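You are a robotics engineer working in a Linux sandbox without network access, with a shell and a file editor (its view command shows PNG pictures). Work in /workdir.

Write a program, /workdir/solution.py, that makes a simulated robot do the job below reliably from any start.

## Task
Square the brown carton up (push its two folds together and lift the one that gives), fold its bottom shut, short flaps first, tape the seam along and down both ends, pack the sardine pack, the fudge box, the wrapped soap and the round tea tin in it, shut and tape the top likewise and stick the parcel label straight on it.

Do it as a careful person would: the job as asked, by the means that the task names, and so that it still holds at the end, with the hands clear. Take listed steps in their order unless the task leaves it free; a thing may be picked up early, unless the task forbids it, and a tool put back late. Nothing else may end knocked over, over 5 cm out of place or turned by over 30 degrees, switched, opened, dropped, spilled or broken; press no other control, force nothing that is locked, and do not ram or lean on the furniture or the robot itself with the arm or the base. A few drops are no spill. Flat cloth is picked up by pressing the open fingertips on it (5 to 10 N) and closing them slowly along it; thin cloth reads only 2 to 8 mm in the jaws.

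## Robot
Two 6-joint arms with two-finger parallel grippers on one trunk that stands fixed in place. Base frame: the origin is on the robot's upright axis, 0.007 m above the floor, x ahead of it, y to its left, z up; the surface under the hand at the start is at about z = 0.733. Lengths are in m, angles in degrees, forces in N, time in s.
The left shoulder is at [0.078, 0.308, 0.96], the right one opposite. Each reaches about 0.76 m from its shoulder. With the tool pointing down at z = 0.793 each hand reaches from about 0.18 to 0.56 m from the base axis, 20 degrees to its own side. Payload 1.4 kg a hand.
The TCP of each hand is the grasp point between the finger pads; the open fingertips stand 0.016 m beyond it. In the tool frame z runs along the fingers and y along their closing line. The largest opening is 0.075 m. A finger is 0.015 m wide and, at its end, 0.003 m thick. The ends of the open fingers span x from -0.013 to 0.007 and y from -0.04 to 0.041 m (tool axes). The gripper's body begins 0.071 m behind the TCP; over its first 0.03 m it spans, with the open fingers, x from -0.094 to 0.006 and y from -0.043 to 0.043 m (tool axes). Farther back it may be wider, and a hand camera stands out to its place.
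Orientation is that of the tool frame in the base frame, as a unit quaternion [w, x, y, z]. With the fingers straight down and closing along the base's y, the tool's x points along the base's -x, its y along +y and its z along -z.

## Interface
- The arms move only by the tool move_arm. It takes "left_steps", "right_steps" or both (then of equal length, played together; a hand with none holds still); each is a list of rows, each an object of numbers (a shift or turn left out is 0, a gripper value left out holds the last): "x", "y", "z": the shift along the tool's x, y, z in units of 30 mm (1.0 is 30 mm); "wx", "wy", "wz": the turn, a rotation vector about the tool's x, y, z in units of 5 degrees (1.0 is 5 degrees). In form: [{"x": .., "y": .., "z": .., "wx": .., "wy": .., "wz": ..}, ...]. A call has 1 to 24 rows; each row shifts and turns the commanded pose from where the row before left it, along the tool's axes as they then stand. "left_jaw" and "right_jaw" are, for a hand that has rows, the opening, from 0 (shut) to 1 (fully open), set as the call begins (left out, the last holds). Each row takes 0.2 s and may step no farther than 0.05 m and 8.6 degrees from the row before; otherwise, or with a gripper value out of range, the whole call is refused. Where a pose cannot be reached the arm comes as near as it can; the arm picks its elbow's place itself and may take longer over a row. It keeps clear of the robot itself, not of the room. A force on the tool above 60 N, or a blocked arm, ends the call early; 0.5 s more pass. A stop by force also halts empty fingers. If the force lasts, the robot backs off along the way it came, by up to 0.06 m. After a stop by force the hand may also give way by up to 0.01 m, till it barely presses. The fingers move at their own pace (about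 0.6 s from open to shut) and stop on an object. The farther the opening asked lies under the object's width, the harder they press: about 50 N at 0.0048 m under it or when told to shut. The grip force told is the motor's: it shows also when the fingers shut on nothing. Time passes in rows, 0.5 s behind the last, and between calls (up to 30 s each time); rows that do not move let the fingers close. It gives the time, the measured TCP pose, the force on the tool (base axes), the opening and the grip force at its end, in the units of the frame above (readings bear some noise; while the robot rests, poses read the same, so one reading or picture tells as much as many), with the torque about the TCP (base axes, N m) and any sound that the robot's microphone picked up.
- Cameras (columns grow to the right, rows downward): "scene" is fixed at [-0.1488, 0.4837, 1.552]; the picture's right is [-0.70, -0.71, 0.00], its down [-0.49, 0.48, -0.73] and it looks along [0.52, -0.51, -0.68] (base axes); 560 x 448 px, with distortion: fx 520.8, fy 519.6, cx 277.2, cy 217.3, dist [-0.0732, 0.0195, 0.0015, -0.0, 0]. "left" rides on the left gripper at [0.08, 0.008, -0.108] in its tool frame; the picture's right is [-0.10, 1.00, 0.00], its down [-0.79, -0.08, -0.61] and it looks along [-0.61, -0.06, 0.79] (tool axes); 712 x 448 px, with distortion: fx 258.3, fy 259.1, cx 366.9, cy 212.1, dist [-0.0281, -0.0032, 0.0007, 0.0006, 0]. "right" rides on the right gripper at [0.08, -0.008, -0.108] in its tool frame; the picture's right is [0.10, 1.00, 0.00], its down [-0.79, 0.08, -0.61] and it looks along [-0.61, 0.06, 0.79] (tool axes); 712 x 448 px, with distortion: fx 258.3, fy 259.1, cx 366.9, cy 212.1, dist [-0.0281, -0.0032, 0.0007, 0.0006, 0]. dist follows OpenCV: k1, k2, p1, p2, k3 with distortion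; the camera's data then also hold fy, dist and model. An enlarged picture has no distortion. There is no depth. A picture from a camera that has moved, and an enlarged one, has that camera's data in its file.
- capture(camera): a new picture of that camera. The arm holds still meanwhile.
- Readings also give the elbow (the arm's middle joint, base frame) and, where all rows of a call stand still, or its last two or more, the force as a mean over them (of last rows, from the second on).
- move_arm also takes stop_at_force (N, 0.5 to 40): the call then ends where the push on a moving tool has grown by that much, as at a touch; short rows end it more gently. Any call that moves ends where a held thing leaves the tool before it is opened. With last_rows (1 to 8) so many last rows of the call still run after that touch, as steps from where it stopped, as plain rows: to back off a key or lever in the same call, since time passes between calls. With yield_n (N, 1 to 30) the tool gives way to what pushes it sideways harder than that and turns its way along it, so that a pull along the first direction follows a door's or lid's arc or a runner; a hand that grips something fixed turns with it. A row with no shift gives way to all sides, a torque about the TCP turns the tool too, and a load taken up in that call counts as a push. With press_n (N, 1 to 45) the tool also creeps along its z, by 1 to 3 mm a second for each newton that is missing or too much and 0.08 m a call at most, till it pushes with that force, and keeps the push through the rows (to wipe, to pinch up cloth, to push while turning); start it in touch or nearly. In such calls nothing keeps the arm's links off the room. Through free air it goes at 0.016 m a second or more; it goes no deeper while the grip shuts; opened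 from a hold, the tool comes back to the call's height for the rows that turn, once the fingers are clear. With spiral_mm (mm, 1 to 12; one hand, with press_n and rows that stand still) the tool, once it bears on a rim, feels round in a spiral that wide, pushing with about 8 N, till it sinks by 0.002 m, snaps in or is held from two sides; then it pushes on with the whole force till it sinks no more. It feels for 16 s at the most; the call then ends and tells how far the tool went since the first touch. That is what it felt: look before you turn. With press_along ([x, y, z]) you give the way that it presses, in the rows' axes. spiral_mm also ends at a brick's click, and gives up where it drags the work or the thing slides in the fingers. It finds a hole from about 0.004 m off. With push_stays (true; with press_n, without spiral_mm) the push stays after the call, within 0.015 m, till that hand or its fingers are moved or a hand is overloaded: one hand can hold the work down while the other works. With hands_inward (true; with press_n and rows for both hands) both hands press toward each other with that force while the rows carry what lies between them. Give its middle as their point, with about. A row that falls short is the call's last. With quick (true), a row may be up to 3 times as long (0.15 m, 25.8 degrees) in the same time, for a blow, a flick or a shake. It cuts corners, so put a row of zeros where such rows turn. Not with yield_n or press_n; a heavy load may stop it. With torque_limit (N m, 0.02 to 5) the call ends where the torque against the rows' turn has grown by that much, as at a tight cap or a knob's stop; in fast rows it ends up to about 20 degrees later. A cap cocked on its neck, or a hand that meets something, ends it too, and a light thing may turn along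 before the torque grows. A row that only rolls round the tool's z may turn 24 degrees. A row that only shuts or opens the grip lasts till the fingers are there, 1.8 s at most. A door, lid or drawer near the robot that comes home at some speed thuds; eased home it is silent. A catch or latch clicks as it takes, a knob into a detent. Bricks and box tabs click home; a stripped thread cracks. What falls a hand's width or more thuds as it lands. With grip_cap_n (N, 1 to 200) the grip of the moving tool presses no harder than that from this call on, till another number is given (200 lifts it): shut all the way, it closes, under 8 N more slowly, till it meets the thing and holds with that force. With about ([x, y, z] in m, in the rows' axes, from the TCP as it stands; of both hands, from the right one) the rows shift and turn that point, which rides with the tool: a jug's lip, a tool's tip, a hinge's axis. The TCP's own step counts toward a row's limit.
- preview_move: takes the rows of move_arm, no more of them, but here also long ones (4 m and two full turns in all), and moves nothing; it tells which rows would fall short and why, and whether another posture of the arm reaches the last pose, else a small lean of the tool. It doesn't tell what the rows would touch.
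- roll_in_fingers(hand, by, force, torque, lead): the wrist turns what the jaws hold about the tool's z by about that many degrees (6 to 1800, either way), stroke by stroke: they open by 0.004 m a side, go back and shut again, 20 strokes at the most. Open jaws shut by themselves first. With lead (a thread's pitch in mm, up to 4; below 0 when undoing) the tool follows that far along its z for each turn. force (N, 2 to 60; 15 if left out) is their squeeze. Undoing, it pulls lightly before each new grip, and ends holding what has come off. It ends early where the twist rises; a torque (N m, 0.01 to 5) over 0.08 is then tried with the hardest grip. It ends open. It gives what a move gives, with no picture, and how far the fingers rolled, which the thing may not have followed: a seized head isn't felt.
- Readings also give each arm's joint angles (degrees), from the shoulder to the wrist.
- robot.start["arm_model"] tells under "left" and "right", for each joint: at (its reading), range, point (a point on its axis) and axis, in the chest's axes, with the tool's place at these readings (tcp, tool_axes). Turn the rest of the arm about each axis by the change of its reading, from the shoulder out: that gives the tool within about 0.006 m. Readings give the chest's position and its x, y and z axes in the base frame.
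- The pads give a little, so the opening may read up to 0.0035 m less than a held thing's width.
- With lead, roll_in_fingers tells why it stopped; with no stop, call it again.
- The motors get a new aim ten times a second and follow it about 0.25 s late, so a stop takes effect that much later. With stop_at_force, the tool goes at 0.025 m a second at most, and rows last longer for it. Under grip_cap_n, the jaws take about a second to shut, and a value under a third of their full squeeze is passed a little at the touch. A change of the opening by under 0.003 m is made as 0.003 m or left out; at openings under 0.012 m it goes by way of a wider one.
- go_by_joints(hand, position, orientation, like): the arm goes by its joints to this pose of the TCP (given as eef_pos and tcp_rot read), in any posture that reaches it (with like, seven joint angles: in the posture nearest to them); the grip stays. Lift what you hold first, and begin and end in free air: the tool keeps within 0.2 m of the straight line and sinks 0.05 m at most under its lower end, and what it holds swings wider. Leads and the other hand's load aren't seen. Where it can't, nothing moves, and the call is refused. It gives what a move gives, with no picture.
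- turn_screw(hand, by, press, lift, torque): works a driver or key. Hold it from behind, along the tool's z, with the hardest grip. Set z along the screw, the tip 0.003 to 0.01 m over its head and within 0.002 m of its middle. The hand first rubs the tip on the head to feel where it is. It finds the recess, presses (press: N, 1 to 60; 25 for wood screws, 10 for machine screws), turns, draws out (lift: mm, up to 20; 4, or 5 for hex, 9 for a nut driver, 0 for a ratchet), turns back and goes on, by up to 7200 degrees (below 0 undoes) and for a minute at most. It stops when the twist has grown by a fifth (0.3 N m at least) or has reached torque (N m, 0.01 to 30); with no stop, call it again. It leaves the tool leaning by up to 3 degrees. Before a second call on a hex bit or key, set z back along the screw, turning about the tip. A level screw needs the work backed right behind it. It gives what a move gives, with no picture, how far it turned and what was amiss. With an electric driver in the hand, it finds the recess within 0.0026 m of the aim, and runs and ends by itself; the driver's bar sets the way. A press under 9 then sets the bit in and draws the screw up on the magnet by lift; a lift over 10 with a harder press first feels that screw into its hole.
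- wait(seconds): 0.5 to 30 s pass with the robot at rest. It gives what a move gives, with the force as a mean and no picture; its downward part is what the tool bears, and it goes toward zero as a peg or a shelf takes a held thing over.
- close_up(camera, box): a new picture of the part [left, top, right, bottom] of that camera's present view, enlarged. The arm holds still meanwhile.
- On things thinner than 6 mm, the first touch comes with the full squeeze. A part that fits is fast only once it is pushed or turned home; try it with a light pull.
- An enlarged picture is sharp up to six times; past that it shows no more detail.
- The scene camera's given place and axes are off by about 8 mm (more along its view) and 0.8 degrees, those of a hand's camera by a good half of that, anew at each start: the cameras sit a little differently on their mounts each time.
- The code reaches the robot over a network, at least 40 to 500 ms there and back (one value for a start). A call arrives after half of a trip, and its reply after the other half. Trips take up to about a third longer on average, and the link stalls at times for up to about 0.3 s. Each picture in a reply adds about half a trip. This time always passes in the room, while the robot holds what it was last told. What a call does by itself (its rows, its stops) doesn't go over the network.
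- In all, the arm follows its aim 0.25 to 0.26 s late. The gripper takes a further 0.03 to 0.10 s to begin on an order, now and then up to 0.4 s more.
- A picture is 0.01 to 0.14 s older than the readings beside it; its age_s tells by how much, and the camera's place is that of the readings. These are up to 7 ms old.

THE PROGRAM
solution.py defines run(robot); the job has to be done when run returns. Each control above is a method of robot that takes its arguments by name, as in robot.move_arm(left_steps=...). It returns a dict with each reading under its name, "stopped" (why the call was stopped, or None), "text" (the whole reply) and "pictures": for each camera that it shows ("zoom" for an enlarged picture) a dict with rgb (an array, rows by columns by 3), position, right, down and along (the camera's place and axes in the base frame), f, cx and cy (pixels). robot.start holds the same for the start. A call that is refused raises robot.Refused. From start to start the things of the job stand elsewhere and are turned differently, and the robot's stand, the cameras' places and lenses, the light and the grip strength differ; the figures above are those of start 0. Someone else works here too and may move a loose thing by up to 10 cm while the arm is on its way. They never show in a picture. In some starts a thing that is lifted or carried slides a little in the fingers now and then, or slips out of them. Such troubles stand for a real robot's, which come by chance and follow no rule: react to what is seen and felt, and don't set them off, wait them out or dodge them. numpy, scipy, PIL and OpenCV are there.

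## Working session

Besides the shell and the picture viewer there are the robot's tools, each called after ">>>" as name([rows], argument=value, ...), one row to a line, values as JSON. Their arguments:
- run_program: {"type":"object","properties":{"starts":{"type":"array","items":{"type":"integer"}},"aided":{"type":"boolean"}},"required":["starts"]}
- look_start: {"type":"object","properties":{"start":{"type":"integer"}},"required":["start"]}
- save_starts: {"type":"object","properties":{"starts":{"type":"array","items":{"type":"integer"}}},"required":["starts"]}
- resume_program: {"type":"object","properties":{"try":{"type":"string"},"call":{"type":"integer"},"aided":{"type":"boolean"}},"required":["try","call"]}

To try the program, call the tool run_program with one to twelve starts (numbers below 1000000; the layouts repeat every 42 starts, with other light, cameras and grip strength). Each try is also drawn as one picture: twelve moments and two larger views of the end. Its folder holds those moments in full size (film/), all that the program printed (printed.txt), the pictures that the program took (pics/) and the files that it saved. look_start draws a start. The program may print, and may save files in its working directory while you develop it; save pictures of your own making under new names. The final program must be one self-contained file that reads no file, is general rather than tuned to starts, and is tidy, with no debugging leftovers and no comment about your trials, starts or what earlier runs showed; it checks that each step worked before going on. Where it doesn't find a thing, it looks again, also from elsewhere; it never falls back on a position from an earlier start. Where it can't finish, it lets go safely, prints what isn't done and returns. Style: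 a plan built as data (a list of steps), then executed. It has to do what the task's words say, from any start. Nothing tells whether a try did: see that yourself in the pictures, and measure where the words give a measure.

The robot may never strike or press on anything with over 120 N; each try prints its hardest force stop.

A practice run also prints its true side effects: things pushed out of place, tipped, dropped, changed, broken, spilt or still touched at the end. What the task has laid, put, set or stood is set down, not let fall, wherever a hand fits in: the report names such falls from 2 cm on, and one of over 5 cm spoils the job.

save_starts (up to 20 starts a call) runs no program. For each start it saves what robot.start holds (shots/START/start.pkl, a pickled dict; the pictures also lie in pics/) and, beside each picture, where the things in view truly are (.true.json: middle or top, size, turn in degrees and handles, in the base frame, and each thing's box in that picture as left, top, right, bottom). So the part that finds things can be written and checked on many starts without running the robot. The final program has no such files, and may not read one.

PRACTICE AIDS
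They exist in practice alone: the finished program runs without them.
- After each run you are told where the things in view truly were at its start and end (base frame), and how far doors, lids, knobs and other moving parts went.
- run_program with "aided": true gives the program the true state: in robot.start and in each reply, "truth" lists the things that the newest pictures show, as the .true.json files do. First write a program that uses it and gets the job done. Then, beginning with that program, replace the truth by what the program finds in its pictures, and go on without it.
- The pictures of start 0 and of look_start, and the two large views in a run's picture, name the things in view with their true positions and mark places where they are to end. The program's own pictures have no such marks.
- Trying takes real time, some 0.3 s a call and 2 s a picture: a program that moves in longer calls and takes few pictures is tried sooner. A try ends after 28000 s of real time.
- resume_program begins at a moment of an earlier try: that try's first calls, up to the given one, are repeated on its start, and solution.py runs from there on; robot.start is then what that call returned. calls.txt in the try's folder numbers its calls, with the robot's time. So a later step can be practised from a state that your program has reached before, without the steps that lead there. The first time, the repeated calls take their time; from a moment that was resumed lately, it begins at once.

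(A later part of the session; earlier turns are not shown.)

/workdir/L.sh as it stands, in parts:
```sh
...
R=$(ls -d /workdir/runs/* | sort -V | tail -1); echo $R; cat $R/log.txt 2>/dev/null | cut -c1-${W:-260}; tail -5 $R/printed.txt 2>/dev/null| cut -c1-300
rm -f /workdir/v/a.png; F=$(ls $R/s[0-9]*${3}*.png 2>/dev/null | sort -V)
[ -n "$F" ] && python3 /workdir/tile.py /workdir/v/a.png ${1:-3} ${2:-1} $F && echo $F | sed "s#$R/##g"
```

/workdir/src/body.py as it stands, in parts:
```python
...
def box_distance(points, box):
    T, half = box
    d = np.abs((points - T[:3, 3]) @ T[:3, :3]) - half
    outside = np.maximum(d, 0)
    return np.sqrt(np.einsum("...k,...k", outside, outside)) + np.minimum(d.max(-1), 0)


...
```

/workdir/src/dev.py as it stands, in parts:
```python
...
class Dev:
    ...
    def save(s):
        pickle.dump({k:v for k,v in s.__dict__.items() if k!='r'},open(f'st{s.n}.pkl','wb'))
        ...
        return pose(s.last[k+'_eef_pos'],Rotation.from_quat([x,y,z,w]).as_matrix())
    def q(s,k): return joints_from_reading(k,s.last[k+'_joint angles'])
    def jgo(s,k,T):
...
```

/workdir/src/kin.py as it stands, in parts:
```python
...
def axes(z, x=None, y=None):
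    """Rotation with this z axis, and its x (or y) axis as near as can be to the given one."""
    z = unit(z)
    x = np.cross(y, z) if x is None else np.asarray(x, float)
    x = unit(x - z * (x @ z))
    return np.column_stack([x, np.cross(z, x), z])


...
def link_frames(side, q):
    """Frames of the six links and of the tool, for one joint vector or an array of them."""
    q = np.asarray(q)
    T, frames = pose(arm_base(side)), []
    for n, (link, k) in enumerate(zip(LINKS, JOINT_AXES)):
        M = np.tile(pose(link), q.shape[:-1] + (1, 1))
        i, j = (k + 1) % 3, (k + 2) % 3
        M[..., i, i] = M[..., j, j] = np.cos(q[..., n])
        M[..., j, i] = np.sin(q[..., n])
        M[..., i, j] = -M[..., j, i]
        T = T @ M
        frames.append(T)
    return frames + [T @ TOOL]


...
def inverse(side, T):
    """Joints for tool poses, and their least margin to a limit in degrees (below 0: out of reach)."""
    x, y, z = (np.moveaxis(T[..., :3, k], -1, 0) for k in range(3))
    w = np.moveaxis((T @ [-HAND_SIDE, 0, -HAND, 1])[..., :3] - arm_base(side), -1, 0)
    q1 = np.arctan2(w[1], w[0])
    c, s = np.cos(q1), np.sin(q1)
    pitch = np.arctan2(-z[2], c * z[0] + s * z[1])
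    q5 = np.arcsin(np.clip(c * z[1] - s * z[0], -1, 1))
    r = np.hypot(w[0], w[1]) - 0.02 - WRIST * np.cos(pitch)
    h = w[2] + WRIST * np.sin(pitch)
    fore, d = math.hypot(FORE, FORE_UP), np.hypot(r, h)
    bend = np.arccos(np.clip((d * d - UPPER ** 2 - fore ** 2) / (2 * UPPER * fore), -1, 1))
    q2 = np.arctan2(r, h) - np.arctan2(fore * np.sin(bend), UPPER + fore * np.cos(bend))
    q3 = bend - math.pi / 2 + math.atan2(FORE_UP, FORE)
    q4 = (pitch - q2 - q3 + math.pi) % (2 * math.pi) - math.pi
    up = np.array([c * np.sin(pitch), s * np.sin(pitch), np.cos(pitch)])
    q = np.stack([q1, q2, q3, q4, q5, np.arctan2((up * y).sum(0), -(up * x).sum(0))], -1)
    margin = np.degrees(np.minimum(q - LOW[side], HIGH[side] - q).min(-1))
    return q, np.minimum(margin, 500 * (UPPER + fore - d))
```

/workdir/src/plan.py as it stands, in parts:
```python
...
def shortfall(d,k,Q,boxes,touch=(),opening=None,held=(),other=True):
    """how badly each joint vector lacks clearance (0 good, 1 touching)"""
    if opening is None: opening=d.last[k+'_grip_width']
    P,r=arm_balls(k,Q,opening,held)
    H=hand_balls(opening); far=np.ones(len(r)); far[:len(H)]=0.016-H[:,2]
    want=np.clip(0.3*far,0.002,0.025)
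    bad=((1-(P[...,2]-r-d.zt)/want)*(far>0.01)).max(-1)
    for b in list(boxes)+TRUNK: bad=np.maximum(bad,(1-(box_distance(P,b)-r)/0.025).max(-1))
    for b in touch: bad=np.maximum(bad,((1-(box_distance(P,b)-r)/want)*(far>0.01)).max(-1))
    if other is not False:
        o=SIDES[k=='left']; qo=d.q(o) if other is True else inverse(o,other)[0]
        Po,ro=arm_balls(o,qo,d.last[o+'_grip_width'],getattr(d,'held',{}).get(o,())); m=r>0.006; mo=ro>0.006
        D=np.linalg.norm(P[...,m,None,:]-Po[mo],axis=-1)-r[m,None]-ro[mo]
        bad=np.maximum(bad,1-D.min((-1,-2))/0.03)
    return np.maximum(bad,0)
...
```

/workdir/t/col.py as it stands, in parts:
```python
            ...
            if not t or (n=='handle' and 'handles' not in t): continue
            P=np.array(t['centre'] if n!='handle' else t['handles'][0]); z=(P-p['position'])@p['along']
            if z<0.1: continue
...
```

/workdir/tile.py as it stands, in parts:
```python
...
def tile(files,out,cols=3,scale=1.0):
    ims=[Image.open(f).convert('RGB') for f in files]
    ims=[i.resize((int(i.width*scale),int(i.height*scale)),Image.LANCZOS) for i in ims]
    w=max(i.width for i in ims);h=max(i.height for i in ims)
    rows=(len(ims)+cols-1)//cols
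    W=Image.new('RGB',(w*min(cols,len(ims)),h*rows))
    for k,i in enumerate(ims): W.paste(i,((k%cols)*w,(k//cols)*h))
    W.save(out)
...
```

```bash
cd /workdir && mkdir -p p && cat > p/geometry.py <<'E'
import itertools
import math
from collections import namedtuple

import cv2
import numpy as np
from scipy.optimize import least_squares
from scipy.spatial.transform import Rotation

# ---------------------------------------------------------------- geometry

X, Y, Z = np.eye(3)


def unit(v):
    v = np.asarray(v, float)
    return v / (np.linalg.norm(v, axis=-1, keepdims=True) + 1e-12)


def expm(v):
    """Rotation matrices for rotation vectors."""
    v = np.asarray(v, float)
    angle = np.sqrt((v * v).sum(-1))[..., None, None] + 1e-12
    K = np.zeros(v.shape + (3,))
    K[..., (2, 0, 1), (1, 2, 0)], K[..., (1, 2, 0), (2, 0, 1)] = v, -v
    K /= angle
    return np.eye(3) + np.sin(angle) * K + (1 - np.cos(angle)) * (K @ K)


def logm(R):
    return Rotation.from_matrix(R).as_rotvec()


def rot(axis, degrees):
    return expm(np.multiply.outer(np.radians(degrees), unit(axis)))


def pose(p=(0, 0, 0), R=np.eye(3)):
    T = np.zeros(np.broadcast_shapes(np.shape(p)[:-1], np.shape(R)[:-2]) + (4, 4))
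    T[..., :3, 3], T[..., :3, :3], T[..., 3, 3] = p, R, 1
    return T


def turn(axis, degrees):
    return pose(R=rot(axis, degrees))


def inv(T):
    R = np.swapaxes(T[..., :3, :3], -1, -2)
    return pose(-(R @ T[..., :3, 3:])[..., 0], R)


def apply(T, points):
    """Many points through one pose, or one point through many poses."""
    return np.asarray(points, float) @ np.swapaxes(T[..., :3, :3], -1, -2) + T[..., :3, 3]


def axes(z, x=None, y=None):
    """Rotation with this z axis, and its x (or y) axis as near as can be to the given one."""
    z = unit(z)
    x = np.cross(y, z) if x is None else np.asarray(x, float)
    x = unit(x - z * (x * z).sum(-1, keepdims=True))
    return np.stack([x, np.cross(z, x), z + 0 * x], -1)


def nudge(v):
    """Pose for a shift and a rotation vector."""
    return pose(v[..., :3], expm(v[..., 3:]))


def offset(A, B):
    """The shift and the rotation vector, in A's axes, that take A to B."""
    D = inv(A) @ B
    return np.concatenate([D[..., :3, 3], logm(D[..., :3, :3])], -1)


def blend(A, B, share):
    return A @ nudge(np.multiply.outer(share, offset(A, B)))


def gap(A, B):
    """Distance (m) and angle (degrees) between poses."""
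    v = offset(A, B)
    return np.linalg.norm(v[..., :3], axis=-1), np.degrees(np.linalg.norm(v[..., 3:], axis=-1))


def heading(v):
    return math.degrees(math.atan2(v[1], v[0]))


def wrap(degrees, period=360):
    return (degrees + period / 2) % period - period / 2


def grid(*ranges):
    return np.array(list(itertools.product(*ranges)), float)


# A box, or with more than four sides a cylinder round its z axis.
Solid = namedtuple("Solid", "pose half colour sides", defaults=(None, 4))


def moved(T, solids):
    return [solid._replace(pose=T @ solid.pose) for solid in solids]


def corners(solids):
    return np.concatenate([apply(s.pose, grid((-1, 1), (-1, 1), (-1, 1)) * s.half) for s in solids])


def distance(points, solid):
    """How far points lie outside the solid's box (below 0: inside)."""
    d = np.abs((points - solid.pose[:3, 3]) @ solid.pose[:3, :3]) - solid.half
    outside = np.maximum(d, 0)
    deepest = np.maximum(np.maximum(d[..., 0], d[..., 1]), d[..., 2])
    return np.sqrt(np.einsum("...k,...k", outside, outside)) + np.minimum(deepest, 0)
E
cat > p/arms.py <<'E'
from geometry import *

# ---------------------------------------------------------------- the robot's build

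SIDES = ("left", "right")
SIGN = {"left": 1.0, "right": -1.0}
OTHER = {"left": "right", "right": "left"}

# Joint vectors are in radians: base yaw, three pitches, wrist yaw, roll; all right-handed,
# and zero with the upper arm upright and the rest pointing ahead.
UPPER, FORE, FORE_UP, WRIST, HAND, HAND_SIDE = 0.264, 0.245, 0.06, 0.074, 0.1663, 0.044
LINKS = pose([[0, 0, 0], [0.02, 0, 0], [0, 0, UPPER], [FORE, 0, FORE_UP], [WRIST, 0, 0], [0, 0, 0]])
JOINT_AXES = (2, 1, 1, 1, 2, 0)
TOOL = pose([HAND, 0, -HAND_SIDE], np.column_stack([-Z, Y, X]))
SHOULDER = {side: np.array([0.06, 0.3 * SIGN[side], 0.96]) for side in SIDES}
LOW = {"left": np.radians([-173, -88, -88, -88, -88, -118]), "right": np.radians([-148, -88, -88, -88, -88, -118])}
HIGH = {"left": np.radians([148, 118, 85, 88, 88, 118]), "right": np.radians([173, 118, 85, 88, 88, 118])}
STIFFNESS = np.array([80.0, 80, 80, 10, 10, 10])
MOUNT = {side: pose([0.08, 0.008 * s, -0.108], axes([-0.61, -0.06 * s, 0.79], [-0.1 * s, 1, 0])) for side, s in SIGN.items()}
TIP = np.array([-0.003, 0.0, 0.016])
ARM_BALLS = {1: np.array([(0, 0, 0.13, 0.042), (0, 0, 0.2, 0.042)]),
             2: np.array([(0, 0, 0, 0.055), (0.06, 0, 0.06, 0.045), (0.12, 0, 0.06, 0.038), (0.18, 0, 0.06, 0.038)]),
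             3: np.array([(0, 0, 0, 0.045), (0.03, 0, 0.05, 0.035), (0.074, 0, 0.06, 0.037)])}
TRUNK = [Solid(pose([0, 0, 0.5]), (0.16, 0.42, 0.355)), Solid(pose([-0.05, 0, 1.2]), (0.05, 0.1, 0.4))]


def joints_from_reading(side, a):
    s = -SIGN[side]
    return np.radians([s * a[0], a[1], a[3] - 90, a[4], s * (90 - a[5]), s * a[6]])


def link_frames(side, q):
    """Frames of the six links and of the tool, for one joint vector or an array of them."""
    q = np.asarray(q)
    T, frames, cos, sin = pose(SHOULDER[side]), [], np.cos(q), np.sin(q)
    for n, k in enumerate(JOINT_AXES):
        M = LINKS[n] + np.zeros(q.shape[:-1] + (1, 1))
        i, j = (k + 1) % 3, (k + 2) % 3
        M[..., i, i], M[..., j, j], M[..., j, i], M[..., i, j] = cos[..., n], cos[..., n], sin[..., n], -sin[..., n]
        T = T @ M
        frames.append(T)
    return frames + [T @ TOOL]


def forward(side, q):
    return link_frames(side, q)[-1]


def jacobian(side, q, point=(0, 0, 0)):
    """How a point of the tool shifts and turns with each joint."""
    frames = link_frames(side, q)
    w = np.stack([F[..., :3, k] for F, k in zip(frames, JOINT_AXES)], -1)
    r = apply(frames[-1], point)[..., None] - np.stack([F[..., :3, 3] for F in frames[:6]], -1)
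    return np.concatenate([np.cross(w, r, axis=-2), w], -2)


def inverse(side, T):
    """Joints for tool poses, and their least margin to a limit in degrees (below 0: out of reach)."""
    x, y, z = (np.moveaxis(T[..., :3, k], -1, 0) for k in range(3))
    w = np.moveaxis(apply(T, [-HAND_SIDE, 0, -HAND]) - SHOULDER[side], -1, 0)
    q1 = np.arctan2(w[1], w[0])
    c, s = np.cos(q1), np.sin(q1)
    pitch = np.arctan2(-z[2], c * z[0] + s * z[1])
    q5 = np.arcsin(np.clip(c * z[1] - s * z[0], -1, 1))
    r = np.hypot(w[0], w[1]) - 0.02 - WRIST * np.cos(pitch)
    h = w[2] + WRIST * np.sin(pitch)
    fore, d = math.hypot(FORE, FORE_UP), np.hypot(r, h)
    bend = np.arccos(np.clip((d * d - UPPER ** 2 - fore ** 2) / (2 * UPPER * fore), -1, 1))
    q2 = np.arctan2(r, h) - np.arctan2(fore * np.sin(bend), UPPER + fore * np.cos(bend))
    q3 = bend - math.pi / 2 + math.atan2(FORE_UP, FORE)
    q4 = wrap(pitch - q2 - q3, 2 * math.pi)
    up = np.array([c * np.sin(pitch), s * np.sin(pitch), np.cos(pitch)])
    q = np.stack([q1, q2, q3, q4, q5, np.arctan2((up * y).sum(0), -(up * x).sum(0))], -1)
    margin = np.degrees(np.minimum(q - LOW[side], HIGH[side] - q).min(-1))
    return q, np.minimum(margin, 500 * (UPPER + fore - d))


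def hand_parts(opening):
    """Balls (x, y, z, radius) in the tool frame that cover the two fingers, the body, the motor and the camera."""
    finger = []
    for s in (0.0, 0.2, 0.45, 0.7, 0.95):
        r = 0.0015 + 0.011 * s
        finger += [(x, opening / 2 + r, 0.0145 - 0.078 * s, r) for x in np.linspace(0.005 - r, r - 0.010 - 0.078 * s, 2 + (s > 0.5))]
    return [np.array(finger), np.array(finger) * [1, -1, 1, 1],
            grid((-0.008, -0.044, -0.080), (-0.029, 0.029), [-0.085], [0.016]),
            grid([-0.044], [0], (-0.12, -0.15, -0.175), [0.032]),
            np.array([(0.01, 0, -0.124, 0.008), (0.045, 0, -0.122, 0.008), (0.088, 0, -0.118, 0.018)])]


def carry(T, balls):
    """Centres of balls that ride on one pose or many."""
    return balls[:, :3] @ np.swapaxes(T[..., :3, :3], -1, -2) + T[..., None, :3, 3]


def arm_balls(side, q, hand):
    """Centres and radii of the balls that cover an arm, after those of its hand."""
    frames = link_frames(side, q)
    groups = [(frames[6], hand)] + [(frames[k], balls) for k, balls in ARM_BALLS.items()]
    return np.concatenate([carry(*group) for group in groups], -2), np.concatenate([balls[:, 3] for _, balls in groups])


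def arm_lumps(side, q, opening, own_camera):
    """Convex groups of balls that hide things from a camera."""
    frames = link_frames(side, q)
    groups = [(frames[6], part) for part in hand_parts(opening)[:4 if own_camera else 5]]
    groups += [(frames[0], np.array([(0, 0, -0.1, 0.05), (0.01, 0, 0, 0.055)])), (frames[2], ARM_BALLS[2]),
               (frames[1], np.array([(0, 0, 0, 0.045), (0, 0, UPPER, 0.045)])), (frames[3], ARM_BALLS[3])]
    return [(carry(*group), group[1][:, 3] + (0.003 if own_camera else 0.01)) for group in groups]
E
cat > p/sight.py <<'E'
from arms import *

# ---------------------------------------------------------------- seeing

# Hue, its tolerance, and the least and the greatest saturation, in log colour ratios against the picture's grey.
COLOURS = {"card": (54, 27, 0.17, 0.68), "tape": (52, 22, 0.55, 1.5), "yellow": (81, 13, 0.65, 3.0),
           "orange": (61, 15, 0.55, 2.0), "blue": (-136, 22, 0.3, 2.0), "purple": (-57, 17, 0.3, 2.0),
           "pink": (-13, 24, 0.2, 0.9), "green": (138, 20, 0.25, 2.0)}


def prism(sides):
    """Face normals, the ends of the edges and the faces beside them, for a prism round the unit cylinder."""
    ring = rot(Z, np.arange(sides) * 360 / sides)
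    tips = ring @ [1, math.tan(math.pi / sides), 0]
    edges = [((tips[i] - Z, tips[i] + Z), (i, (i + 1) % sides)) for i in range(sides)]
    edges += [((tips[i - 1] + s * Z, tips[i] + s * Z), (i, sides + (s < 0))) for i in range(sides) for s in (1, -1)]
    return np.vstack([ring @ X, Z, -Z]), np.array([e[0] for e in edges]), np.array([e[1] for e in edges])


PRISMS = {sides: prism(sides) for sides in (4, 24)}


def cast(eye, rays, solids):
    """For each ray: how many of its lengths off it meets a solid, and that face's normal."""
    depth, normal = np.full(len(rays), 1e3), np.zeros((len(rays), 3))
    for solid in solids:
        faces = PRISMS[solid.sides][0] / solid.half @ solid.pose[:3, :3].T
        slope = rays @ faces.T + 1e-9
        t = (1 - faces @ (eye - solid.pose[:3, 3])) / slope
        entry = np.where(slope < 0, t, -1)
        first = entry.max(1)
        hit = (first > 0) & (first < np.where(slope > 0, t, 1e3).min(1)) & (first < depth)
        depth[hit], normal[hit] = first[hit], unit(faces)[entry[hit].argmax(1)]
    return depth, normal


class View:
    """A picture without distortion, its camera's pose, and the nudges by which that pose may be off."""

    def __init__(self, picture, eye, doubt, lumps=(), grey=None):
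        self.eye, self.doubt, self.shares = eye, doubt, {}
        self.focal = np.array([picture["f"], picture.get("fy", picture["f"])])
        self.middle = np.array([picture["cx"], picture["cy"]])
        self.rgb = np.ascontiguousarray(picture["rgb"])
        self.clear = np.pad(np.ones(np.array(self.rgb.shape[:2]) - 6, np.float32), 3)
        if picture.get("dist") is not None:
            lens = np.vstack([np.c_[np.diag(self.focal), self.middle], Z])
            self.rgb, self.clear = (cv2.undistort(a, lens, np.array(picture["dist"], float)) for a in (self.rgb, self.clear))
        logs = np.log(cv2.GaussianBlur(self.rgb.astype(np.float32), (0, 0), 0.8) + 6)
        self.tones = logs @ np.float32([[1, 0, 1 / 3], [-1, 1, 1 / 3], [0, -1, 1 / 3]])
        self.grey = self.find_grey() if grey is None else grey
        self.tones -= np.float32([*self.grey, np.median(self.tones[::4, ::4, 2])])
        self.slopes = [cv2.Sobel(self.tones, -1, *way, scale=1 / 8) for way in ((1, 0), (0, 1))]
        ring = (rot(Z, np.arange(0, 360, 30)) @ X)
        for centres, radii in lumps:
            ahead = apply(inv(eye), centres)[:, 2] > radii + 0.005
            if ahead.any():
                across = axes(centres[ahead] - eye[:3, 3], eye[:3, 0] + 0.01 * eye[:3, 1])
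                rim = centres[ahead, None] + radii[ahead, None, None] * (ring @ np.swapaxes(across, 1, 2))
                cv2.fillConvexPoly(self.clear, cv2.convexHull(self.project(rim.reshape(-1, 3)).astype(np.int32)), 0)

    def find_grey(self):
        tones = self.tones[::4, ::4].reshape(-1, 3)
        tints, grey = tones[tones[:, 2] > 3.2, :2], np.array([0.03, 0.08])
        for width in (0.12, 0.1, 0.08, 0.07, 0.06, 0.06):
            weight = np.exp(-((tints - grey) ** 2).sum(1) / (2 * width ** 2)) + 1e-12
            grey = weight @ tints / weight.sum()
        return grey

    def share(self, colour):
        """How well each pixel goes with a colour, from 0 to 1."""
        if colour not in self.shares:
            a, b, light = cv2.split(self.tones)
            depth = np.hypot(a, b) + 1e-3
            if colour == "white":
                share = np.clip((light - 0.15) / 0.25, 0, 1) * np.exp(-(depth / 0.2) ** 4)
            elif colour == "dark":
                share = np.clip((-0.25 - light) / 0.3, 0, 1) * np.exp(-(depth / 0.4) ** 4)
            else:
                hue, width, least, most = COLOURS[colour]
                off = wrap(np.degrees(np.arctan2(b, a)) - hue) / width
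                share = np.exp(-off ** 4 - 0.7 * (least / depth) ** 4 - 0.7 * (depth / most) ** 8)
            self.shares[colour] = share.astype(np.float32)
        return self.shares[colour]

    def project(self, points, eye=None):
        local = apply(inv(self.eye if eye is None else eye), points)
        return local[..., :2] / np.maximum(local[..., 2:], 0.01) * self.focal + self.middle

    def rays(self, pixels, eye=None):
        flat = (pixels - self.middle) / self.focal
        return np.c_[flat, np.ones(len(flat))] @ (self.eye if eye is None else eye)[:3, :3].T


def sample(image, pixels):
    """The image's values at a table of pixel places; 0 outside it."""
    return cv2.remap(image, np.clip(pixels, -9, 9999).astype(np.float32), None, cv2.INTER_LINEAR)


def outline(view, eye, solids, blockers, spacing):
    """Points on the solids' edges in sight: place, solid, outward way in the picture, and whether the rest lies behind."""
    found = []
    for n, solid in enumerate(solids):
        normals, ends, beside = PRISMS[solid.sides]
        facing = (normals @ (apply(inv(solid.pose), eye[:3, 3]) / solid.half) > 1)[beside].sum(1)
        sharp = (facing == 2) & (min(solid.half) > 0.004) & ((solid.sides == 4) | (beside[:, 1] >= solid.sides))
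        pick = np.flatnonzero((facing == 1) | sharp)
        a, b = np.swapaxes(apply(solid.pose, ends[pick] * solid.half), 0, 1)
        counts = np.maximum(np.linalg.norm(b - a, axis=1) / spacing + 0.3, solid.sides > 4).astype(int)
        if solid.colour and counts.any():
            edge = np.repeat(np.arange(len(pick)), counts)
            along = np.concatenate([(np.arange(c) + 0.5) / max(c, 1) for c in counts])[:, None]
            found.append(np.c_[a[edge] + along * (b - a)[edge], unit(b - a)[edge], np.full(len(edge), n), sharp[pick][edge]])
    found = np.concatenate(found + [np.zeros((0, 8))])
    points, owner, inner = found[:, :3], found[:, 6].astype(int), found[:, 7] > 0
    pixels = view.project(points, eye)
    way = unit(view.project(points + 1e-3 * found[:, 3:6], eye) - pixels)[:, ::-1] * [1, -1]
    middles = np.array([s.pose[:3, 3] for s in solids])[owner]
    way *= np.sign((way * (pixels - view.project(0.99 * points + 0.01 * middles, eye))).sum(1))[:, None]
    seen = (apply(inv(eye), points)[:, 2] > 0.05) & (cast(eye[:3, 3], points - eye[:3, 3], solids + blockers)[0] > 0.995)
    if len(points):
        seen &= sample(view.clear, pixels[:, None] + np.array([[-4], [0], [4]]) * way[:, None]).min(1) > 0.9
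    points, owner, inner, pixels, way = (a[seen] for a in (points, owner, inner, pixels, way))
    step = way * np.maximum(1.5, view.focal[0] * 0.003 / np.linalg.norm(points - eye[:3, 3], axis=1))[:, None]
    beyond = view.rays(pixels + step, eye)
    depth, normal = cast(eye[:3, 3], beyond, [s for s in solids if s.colour])
    alike = (normal * cast(eye[:3, 3], view.rays(pixels - step, eye), solids)[1]).sum(1) > 0.93
    flush = alike & (np.abs(((eye[:3, 3] + depth[:, None] * beyond - points) * normal).sum(1)) < 0.002)
    return points[~flush], owner[~flush], way[~flush], (inner | (depth < 10))[~flush]


def edges_near(view, pixels, way, inner, colours, span):
    """The four likeliest edges across each point: how many pixels off they lie, and how likely they are."""
    steps = np.arange(-span - 4, span + 5)
    line = pixels[:, None] + steps[:, None] * way[:, None]
    side = (way[:, ::-1] * [1, -1])[:, None]
    gx, gy = (sum(sample(g, line + k * side) for k in (-2.5, 0, 2.5)) / 3 for g in view.slopes)
    across = np.linalg.norm(gx * way[:, None, :1] + gy * way[:, None, 1:], axis=2)
    along = np.linalg.norm(gx * side[..., :1] + gy * side[..., 1:], axis=2)
    share = np.zeros_like(across)
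    for colour in set(colours):
        share[colours == colour] = sample(view.share(colour), line[colours == colour])
    inside, outside = np.maximum(share[:, :-8], share[:, 2:-6]), np.minimum(share[:, 8:], share[:, 6:-2])
    before, at, after = across[:, 3:-5], across[:, 4:-4], across[:, 5:-3]
    crisp = np.maximum(at - 1.5 * along[:, 4:-4] - 0.004, 0)
    weight = crisp / (crisp + 0.012) * ((at > before) & (at >= after)) * sample(view.clear, line[:, 4:-4])
    weight *= np.where(inner[:, None], 0.7 * np.maximum(inside, outside) * (0.5 + 0.5 * np.minimum(inside, outside)),
                       (0.1 + 0.9 * inside) * (1 - 0.6 * outside))
    place = steps[4:-4] + np.clip(0.5 * (after - before) / np.maximum(2 * at - before - after, 1e-6), -0.5, 0.5)
    best = np.argsort(-weight * (1 - 0.3 * np.abs(steps[4:-4]) / span), axis=1)[:, :4]
    return np.take_along_axis(place, best, 1), np.take_along_axis(weight, best, 1)


Fit = namedtuple("Fit", "values spread match count eyes grasp")


def fit(views, build, guess, spread, blockers=(), spacing=0.012, spans=(30, 12, 6, 4)):
    """Set the values of a model, build(values) -> solids, so that its edges lie on those in the views.

    Gives the values, their spread, the share of the edge points that were found, their number,
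    the cameras' poses as corrected, and for each camera how firmly its picture fixes that pose."""
    guess, spread, size = np.array(guess, float), np.array(spread, float), len(guess)
    z, chance = np.zeros(size + 6 * len(views)), np.random.default_rng(0)
    own = [slice(size + 6 * k, size + 6 * k + 6) for k in range(len(views))]
    for span in spans:
        values = guess + spread * z[:size]
        solids = build(values)
        shapes = np.array([[s.pose[:3] * [*s.half, 1] for s in model]
                           for model in [solids] + [build(values + 0.01 * step) for step in np.diag(spread)]])
        back = np.linalg.inv(shapes[0, :, :, :3])
        rows = []
        for view, part in zip(views, own):
            eye = view.eye @ nudge(view.doubt @ z[part])
            points, owner, way, inner = outline(view, eye, solids, list(blockers), spacing)
            if len(points):
                pixels, J = view.project(points, eye), np.zeros((len(points), len(z)))
                local = np.c_[np.einsum("nij,nj->ni", back[owner], points - shapes[0, owner, :, 3]), np.ones(len(points))]
                J[:, :size] = 100 * ((view.project(np.einsum("pnij,nj->pni", shapes[1:, owner], local), eye) - pixels) * way).sum(2).T
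                J[:, part] = np.transpose([100 * ((view.project(points, eye @ nudge(0.01 * v)) - pixels) * way).sum(1) for v in view.doubt.T])
                colours = np.array([s.colour or "" for s in solids])[owner]
                grain = np.hypot(0.7, 0.001 * view.focal[0] / apply(inv(eye), points)[:, 2])
                rows.append((J, *edges_near(view, pixels, way, inner, colours, int(span * max(1, np.median(grain)))), grain, inner))
        if not rows:
            return Fit(guess, spread, 0.0, 0, [view.eye for view in views], [np.zeros((6, 6))] * len(views))
        J, place, weight, grain, inner = (np.concatenate(column) for column in zip(*rows))
        J, place = J / grain[:, None], place / grain[:, None]
        tries = 1 if span < 10 else 16
        steps = chance.normal(size=(tries, len(z))) * np.minimum(1, 0.3 * span / (np.abs(J).max(0) + 1e-9))
        steps[:2] = 0
        widest = span * np.resize([0.4, 0.15], tries)[:, None]
        for level in np.linspace(1, 0, 4 + span // 3):
            width = 1.2 * np.maximum(widest / 1.2, 1) ** level
            miss = place - (steps @ J.T)[..., None]
            belief = weight * np.exp(-0.5 * (miss / width[..., None]) ** 2)
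            total = belief.sum(2) + 1e-9
            trust = 0.25 * total / (total + 0.15) / width ** 2
            H = (J.T * trust[:, None]) @ J + np.eye(len(z))
            pull = (trust * (belief * miss).sum(2) / total) @ J - z - steps
            steps = steps + np.linalg.solve(H, pull[..., None])[..., 0]
        hit = (weight * np.exp(-0.5 * ((place - (steps @ J.T)[..., None]) / 2) ** 2)).max(2)
        best = np.argmax(hit.sum(1) - ((z + steps) ** 2).sum(1))
        z = z + steps[best]
    grasp = [np.linalg.inv(v.doubt).T @ (H[best, p, p] - np.eye(6)) @ np.linalg.inv(v.doubt) for v, p in zip(views, own)]
    return Fit(guess + spread * z[:size], spread * np.sqrt(np.diag(np.linalg.inv(H[best]))[:size]),
               hit[best].sum() / (1 - 0.6 * inner).sum(), len(J), [v.eye @ nudge(v.doubt @ z[p]) for v, p in zip(views, own)], grasp)
E
cat > p/models.py <<'E'
from sight import *

# ---------------------------------------------------------------- the things' shapes

# The carton's frame: origin in its middle, x along the seam, z towards its top. Sizes are to the walls' middles.
LENGTH, WIDTH, HEIGHT, FLAP, CARD = 0.244, 0.174, 0.101, 0.085, 0.004
WALLS = ("left", "back", "right", "front")
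SHORT, LONG = WALLS[::2], WALLS[1::2]
ENDS = {"top": 1, "bottom": -1}
FLAPS = [(wall, end) for end in ENDS for wall in WALLS]


def carton_plates(B, corner=90.0, flaps=()):
    """Walls and flaps, each with x along the crease, y outward and z away from the middle or the crease."""
    turns = rot(Z, np.array([-corner, 0, 180 - corner, 180]))
    along, across = (LENGTH - CARD) * X / 2, (WIDTH - CARD) * turns[2, :, 0] / 2
    walls = B @ pose([along, across, -along, -across], turns) @ pose(CARD / 2 * Y)
    halves, rims = np.tile([WIDTH - CARD, LENGTH - CARD], 2) / 2, np.tile([HEIGHT / 2 - 0.0035, HEIGHT / 2], 2)
    plates = {wall: Solid(W, (half, CARD / 2, rim), "card") for wall, W, half, rim in zip(WALLS, walls, halves, rims)}
    for end, s in ENDS.items():
        angles = np.array([dict(flaps).get((wall, end), 0.0) for wall in WALLS])
        poses = walls @ np.diag([s, 1, s, 1]) @ pose(rims[:, None] * Z, rot(X, angles)) @ pose(FLAP / 2 * Z)
        plates.update({(wall, end): Solid(F, (half - 0.002, CARD / 2, FLAP / 2), "card") for wall, F, half in zip(WALLS, poses, halves)})
    return plates
E
cat > t/common.py <<'E'
import sys,glob,pickle,time,json; sys.path.insert(0,'/workdir/p')
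from models import *
from PIL import Image
np.set_printoptions(precision=4, suppress=True, linewidth=190)
def eye_of(p): return pose(p['position'],axes(p['along'],p['right']))
def draw(view,eye,solids,blockers=(),col=(0,255,0),img=None,spacing=0.006):
    img=view.rgb.copy() if img is None else img
    img[view.clear<0.5]=img[view.clear<0.5]*[1,1,0.6]+[0,0,70]
    P,o,w,inner=outline(view,eye,solids,list(blockers),spacing)
    for (u,v),i in zip(view.project(P,eye),inner): cv2.circle(img,(int(u*16),int(v*16)),12,(255,255,0) if i else col,-1,cv2.LINE_AA,4)
    return img
def sheet(imgs,cols,scale=1,out='/workdir/v/a.png'):
    imgs=[cv2.resize(i,None,fx=scale,fy=scale,interpolation=cv2.INTER_AREA if scale<1 else cv2.INTER_CUBIC) for i in imgs]
    h=max(i.shape[0] for i in imgs); w=max(i.shape[1] for i in imgs); S=np.zeros((h*(-(-len(imgs)//cols)),w*cols,3),np.uint8)
    for n,i in enumerate(imgs): S[n//cols*h:n//cols*h+i.shape[0],n%cols*w:n%cols*w+i.shape[1]]=i
    Image.fromarray(S).save(out)
def text(img,s): cv2.putText(img,s,(5,25),0,0.8,(255,255,255),2); return img
def lumps_of(last,cam): return [l for k in SIDES for l in arm_lumps(k,joints_from_reading(k,last[k+'_joint angles']),last[k+'_grip_width'],k==cam)]
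E
cat > t/cal1.py <<'E'
from common import *
out=[];imgs=[]
for run in ('045_start9','045_start16'):
    S=pickle.load(open(f'runs/{run}/s003_zscene.pkl','rb')); t=S['T']['brown carton']
    C=pose(t['centre'],rot(Z,t['yaw']+90)); B=pose(R=C[:3,:3]@np.c_[Y,Z,X]); B[:3,3]=C[:3,3]-carton_plates(B,2.0)['front'].pose[:3,3]
    solids=list(carton_plates(B,2.0).values())
    for f in sorted(glob.glob(f'runs/{run}/s[0-9]*.pkl'))[1:]:
        D=pickle.load(open(f,'rb')); cam=f.split('_')[-1][:-4]; t0=time.time()
        v=View(D['pic'],eye_of(D['pic']),np.diag([.01]*3+[.05]*3),lumps_of(D['last'],cam)); t1=time.time()
        F=fit([v],lambda x:solids,[0],[1],TRUNK[:1],spans=(45,20,12,6,4))
        o=offset(v.eye,F.eyes[0]); print(f[5:],round(F.match,2),F.count,(o[:3]*1000).round(1),np.degrees(o[3:]).round(1),round(t1-t0,2),round(time.time()-t1,2),np.array(D['T']['back wall']['centre'])-S['T']['back wall']['centre'])
        out.append(dict(run=run,cam=cam,F=F,eye=v.eye,last=D['last'],cmd=D['cmd'],f=f,B=B))
        imgs.append(text(draw(v,F.eyes[0],solids,TRUNK[:1]),f[-14:-4]))
pickle.dump(out,open('t/cal.pkl','wb')); sheet(imgs[:4]+imgs[28:33],3,0.9)
E
python3 t/cal1.py | awk 'NR%3==1' | cut -c1-120
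```

```text
045_start9/s003_zscene.pkl 0.81 288 [  7.1   5.2 -11.2] [0.6 0.2 0.3] 0.01 0.08 [0. 0. 0.]
045_start9/s009_left.pkl 0.83 127 [-2.6  7.2 -3.8] [ 0.6  3.1 -3.5] 0.02 0.06 [0. 0. 0.]
045_start9/s015_left.pkl 0.84 119 [-8.8 -2.4 -3.9] [ 0.8  0.8 -2. ] 0.01 0.06 [0. 0. 0.]
045_start9/s021_left.pkl 0.81 101 [-18.3   0.2  -5.9] [ 0.3  1.4 -4.5] 0.02 0.06 [0. 0. 0.]
045_start9/s027_left.pkl 0.76 107 [-15.   -2.9  -8.9] [-0.7  2.1 -5. ] 0.02 0.06 [0. 0. 0.]
045_start9/s033_left.pkl 0.76 130 [-12.   -4.4  -6.8] [-0.   0.8 -2.2] 0.02 0.06 [0. 0. 0.]
045_start9/s039_left.pkl 0.8 164 [-6.7 -1.8 -8.1] [ 0.9  1.2 -1.8] 0.02 0.07 [0. 0. 0.]
045_start9/s045_left.pkl 0.87 117 [-2.8  4.5  0.8] [-0.6  2.9 -1.2] 0.02 0.06 [0. 0. 0.]
045_start9/s051_left.pkl 0.78 82 [-3.4  7.2 -5.1] [ 1.   2.8 -3.2] 0.02 0.07 [0. 0. 0.]
045_start9/s058_right.pkl 0.74 144 [-3.3  4.9  5.9] [0.2 0.8 1. ] 0.01 0.06 [0. 0. 0.]
045_start9/s064_right.pkl 0.6 98 [-6.1  6.9  3.4] [0.1 1.2 0.4] 0.02 0.06 [0. 0. 0.]
045_start9/s070_right.pkl 0.51 46 [-0.1  4.1  1.1] [-0.2 -0.8  0.4] 0.02 0.06 [0. 0. 0.]
045_start9/s076_right.pkl 0.74 51 [-0.  -1.5 -0.9] [ 0.6 -0.1  0.1] 0.02 0.06 [0. 0. 0.]
045_start9/s082_right.pkl 0.0 0 [0. 0. 0.] [0. 0. 0.] 0.02 0.01 [0. 0. 0.]
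045_start9/s088_right.pkl 0.69 26 [-0.1  2.6 -0.3] [1.2 1.3 0.9] 0.02 0.05 [0. 0. 0.]
045_start9/s094_right.pkl 0.0 0 [0. 0. 0.] [0. 0. 0.] 0.01 0.0 [0. 0. 0.]
045_start9/s100_right.pkl 0.86 87 [-3.7  0.5  9. ] [-0.5 -1.  -2.4] 0.02 0.06 [0. 0. 0.]
045_start16/s007_left.pkl 0.82 133 [  1.9 -13.9 -15. ] [-1.1 -0.5 -4.1] 0.02 0.06 [0. 0. 0.]
045_start16/s013_left.pkl 0.9 112 [ -9.8 -16.    6.3] [-2.6 -1.3 -0.3] 0.02 0.06 [0. 0. 0.]
045_start16/s019_left.pkl 0.94 102 [ -6.8 -13.2  -4.4] [-1.5 -1.6 -2.7] 0.01 0.05 [0. 0. 0.]
045_start16/s025_left.pkl 0.88 146 [ -8.5 -11.   -5.4] [-3.  -1.1 -0.9] 0.02 0.06 [0. 0. 0.]
045_start16/s031_left.pkl 0.83 131 [  9.4  -6.6 -15.5] [-0.3 -0.  -4. ] 0.02 0.06 [0. 0. 0.]
045_start16/s037_left.pkl 0.87 128 [11.9 -5.3 -7.6] [2.3 1.7 0.1] 0.01 0.07 [0. 0. 0.]
045_start16/s043_left.pkl 0.88 141 [-2.6 13.6 -9.1] [ 1.2  4.2 -1.6] 0.02 0.06 [0. 0. 0.]
045_start16/s049_left.pkl 0.85 145 [ 0.5 14.2 -9.2] [ 1.2  2.2 -3. ] 0.02 0.06 [0. 0. 0.]
045_start16/s057_right.pkl 0.89 112 [ 6.8  4.2 -7.3] [ 1.4 -1.3  1.7] 0.02 0.05 [0. 0. 0.]
045_start16/s063_right.pkl 0.84 128 [10.8 -0.  -5.3] [1.  0.1 2. ] 0.02 0.06 [0. 0. 0.]
045_start16/s069_right.pkl 0.85 91 [ 9.7 -1.1 -9.3] [ 0.5 -1.3  1.2] 0.01 0.06 [0. 0. 0.]
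045_start16/s075_right.pkl 0.89 116 [12.8 -2.1 -7.3] [ 0.7 -1.4  2.5] 0.02 0.06 [0. 0. 0.]
045_start16/s081_right.pkl 0.86 76 [ 1.1  0.5 -9. ] [ 0.9 -0.8  2.1] 0.02 0.05 [0. 0. 0.]
045_start16/s087_right.pkl 0.0 0 [0. 0. 0.] [0. 0. 0.] 0.02 0.0 [0. 0. 0.]
045_start16/s093_right.pkl 0.89 58 [ 0.2  0.3 -5. ] [ 0.5 -0.7  3.3] 0.02 0.06 [0. 0. 0.]
045_start16/s099_right.pkl 0.89 55 [ 2.9 -3.3 -0.2] [ 0.  -0.8  1.6] 0.02 0.06 [0. 0. 0.]
```

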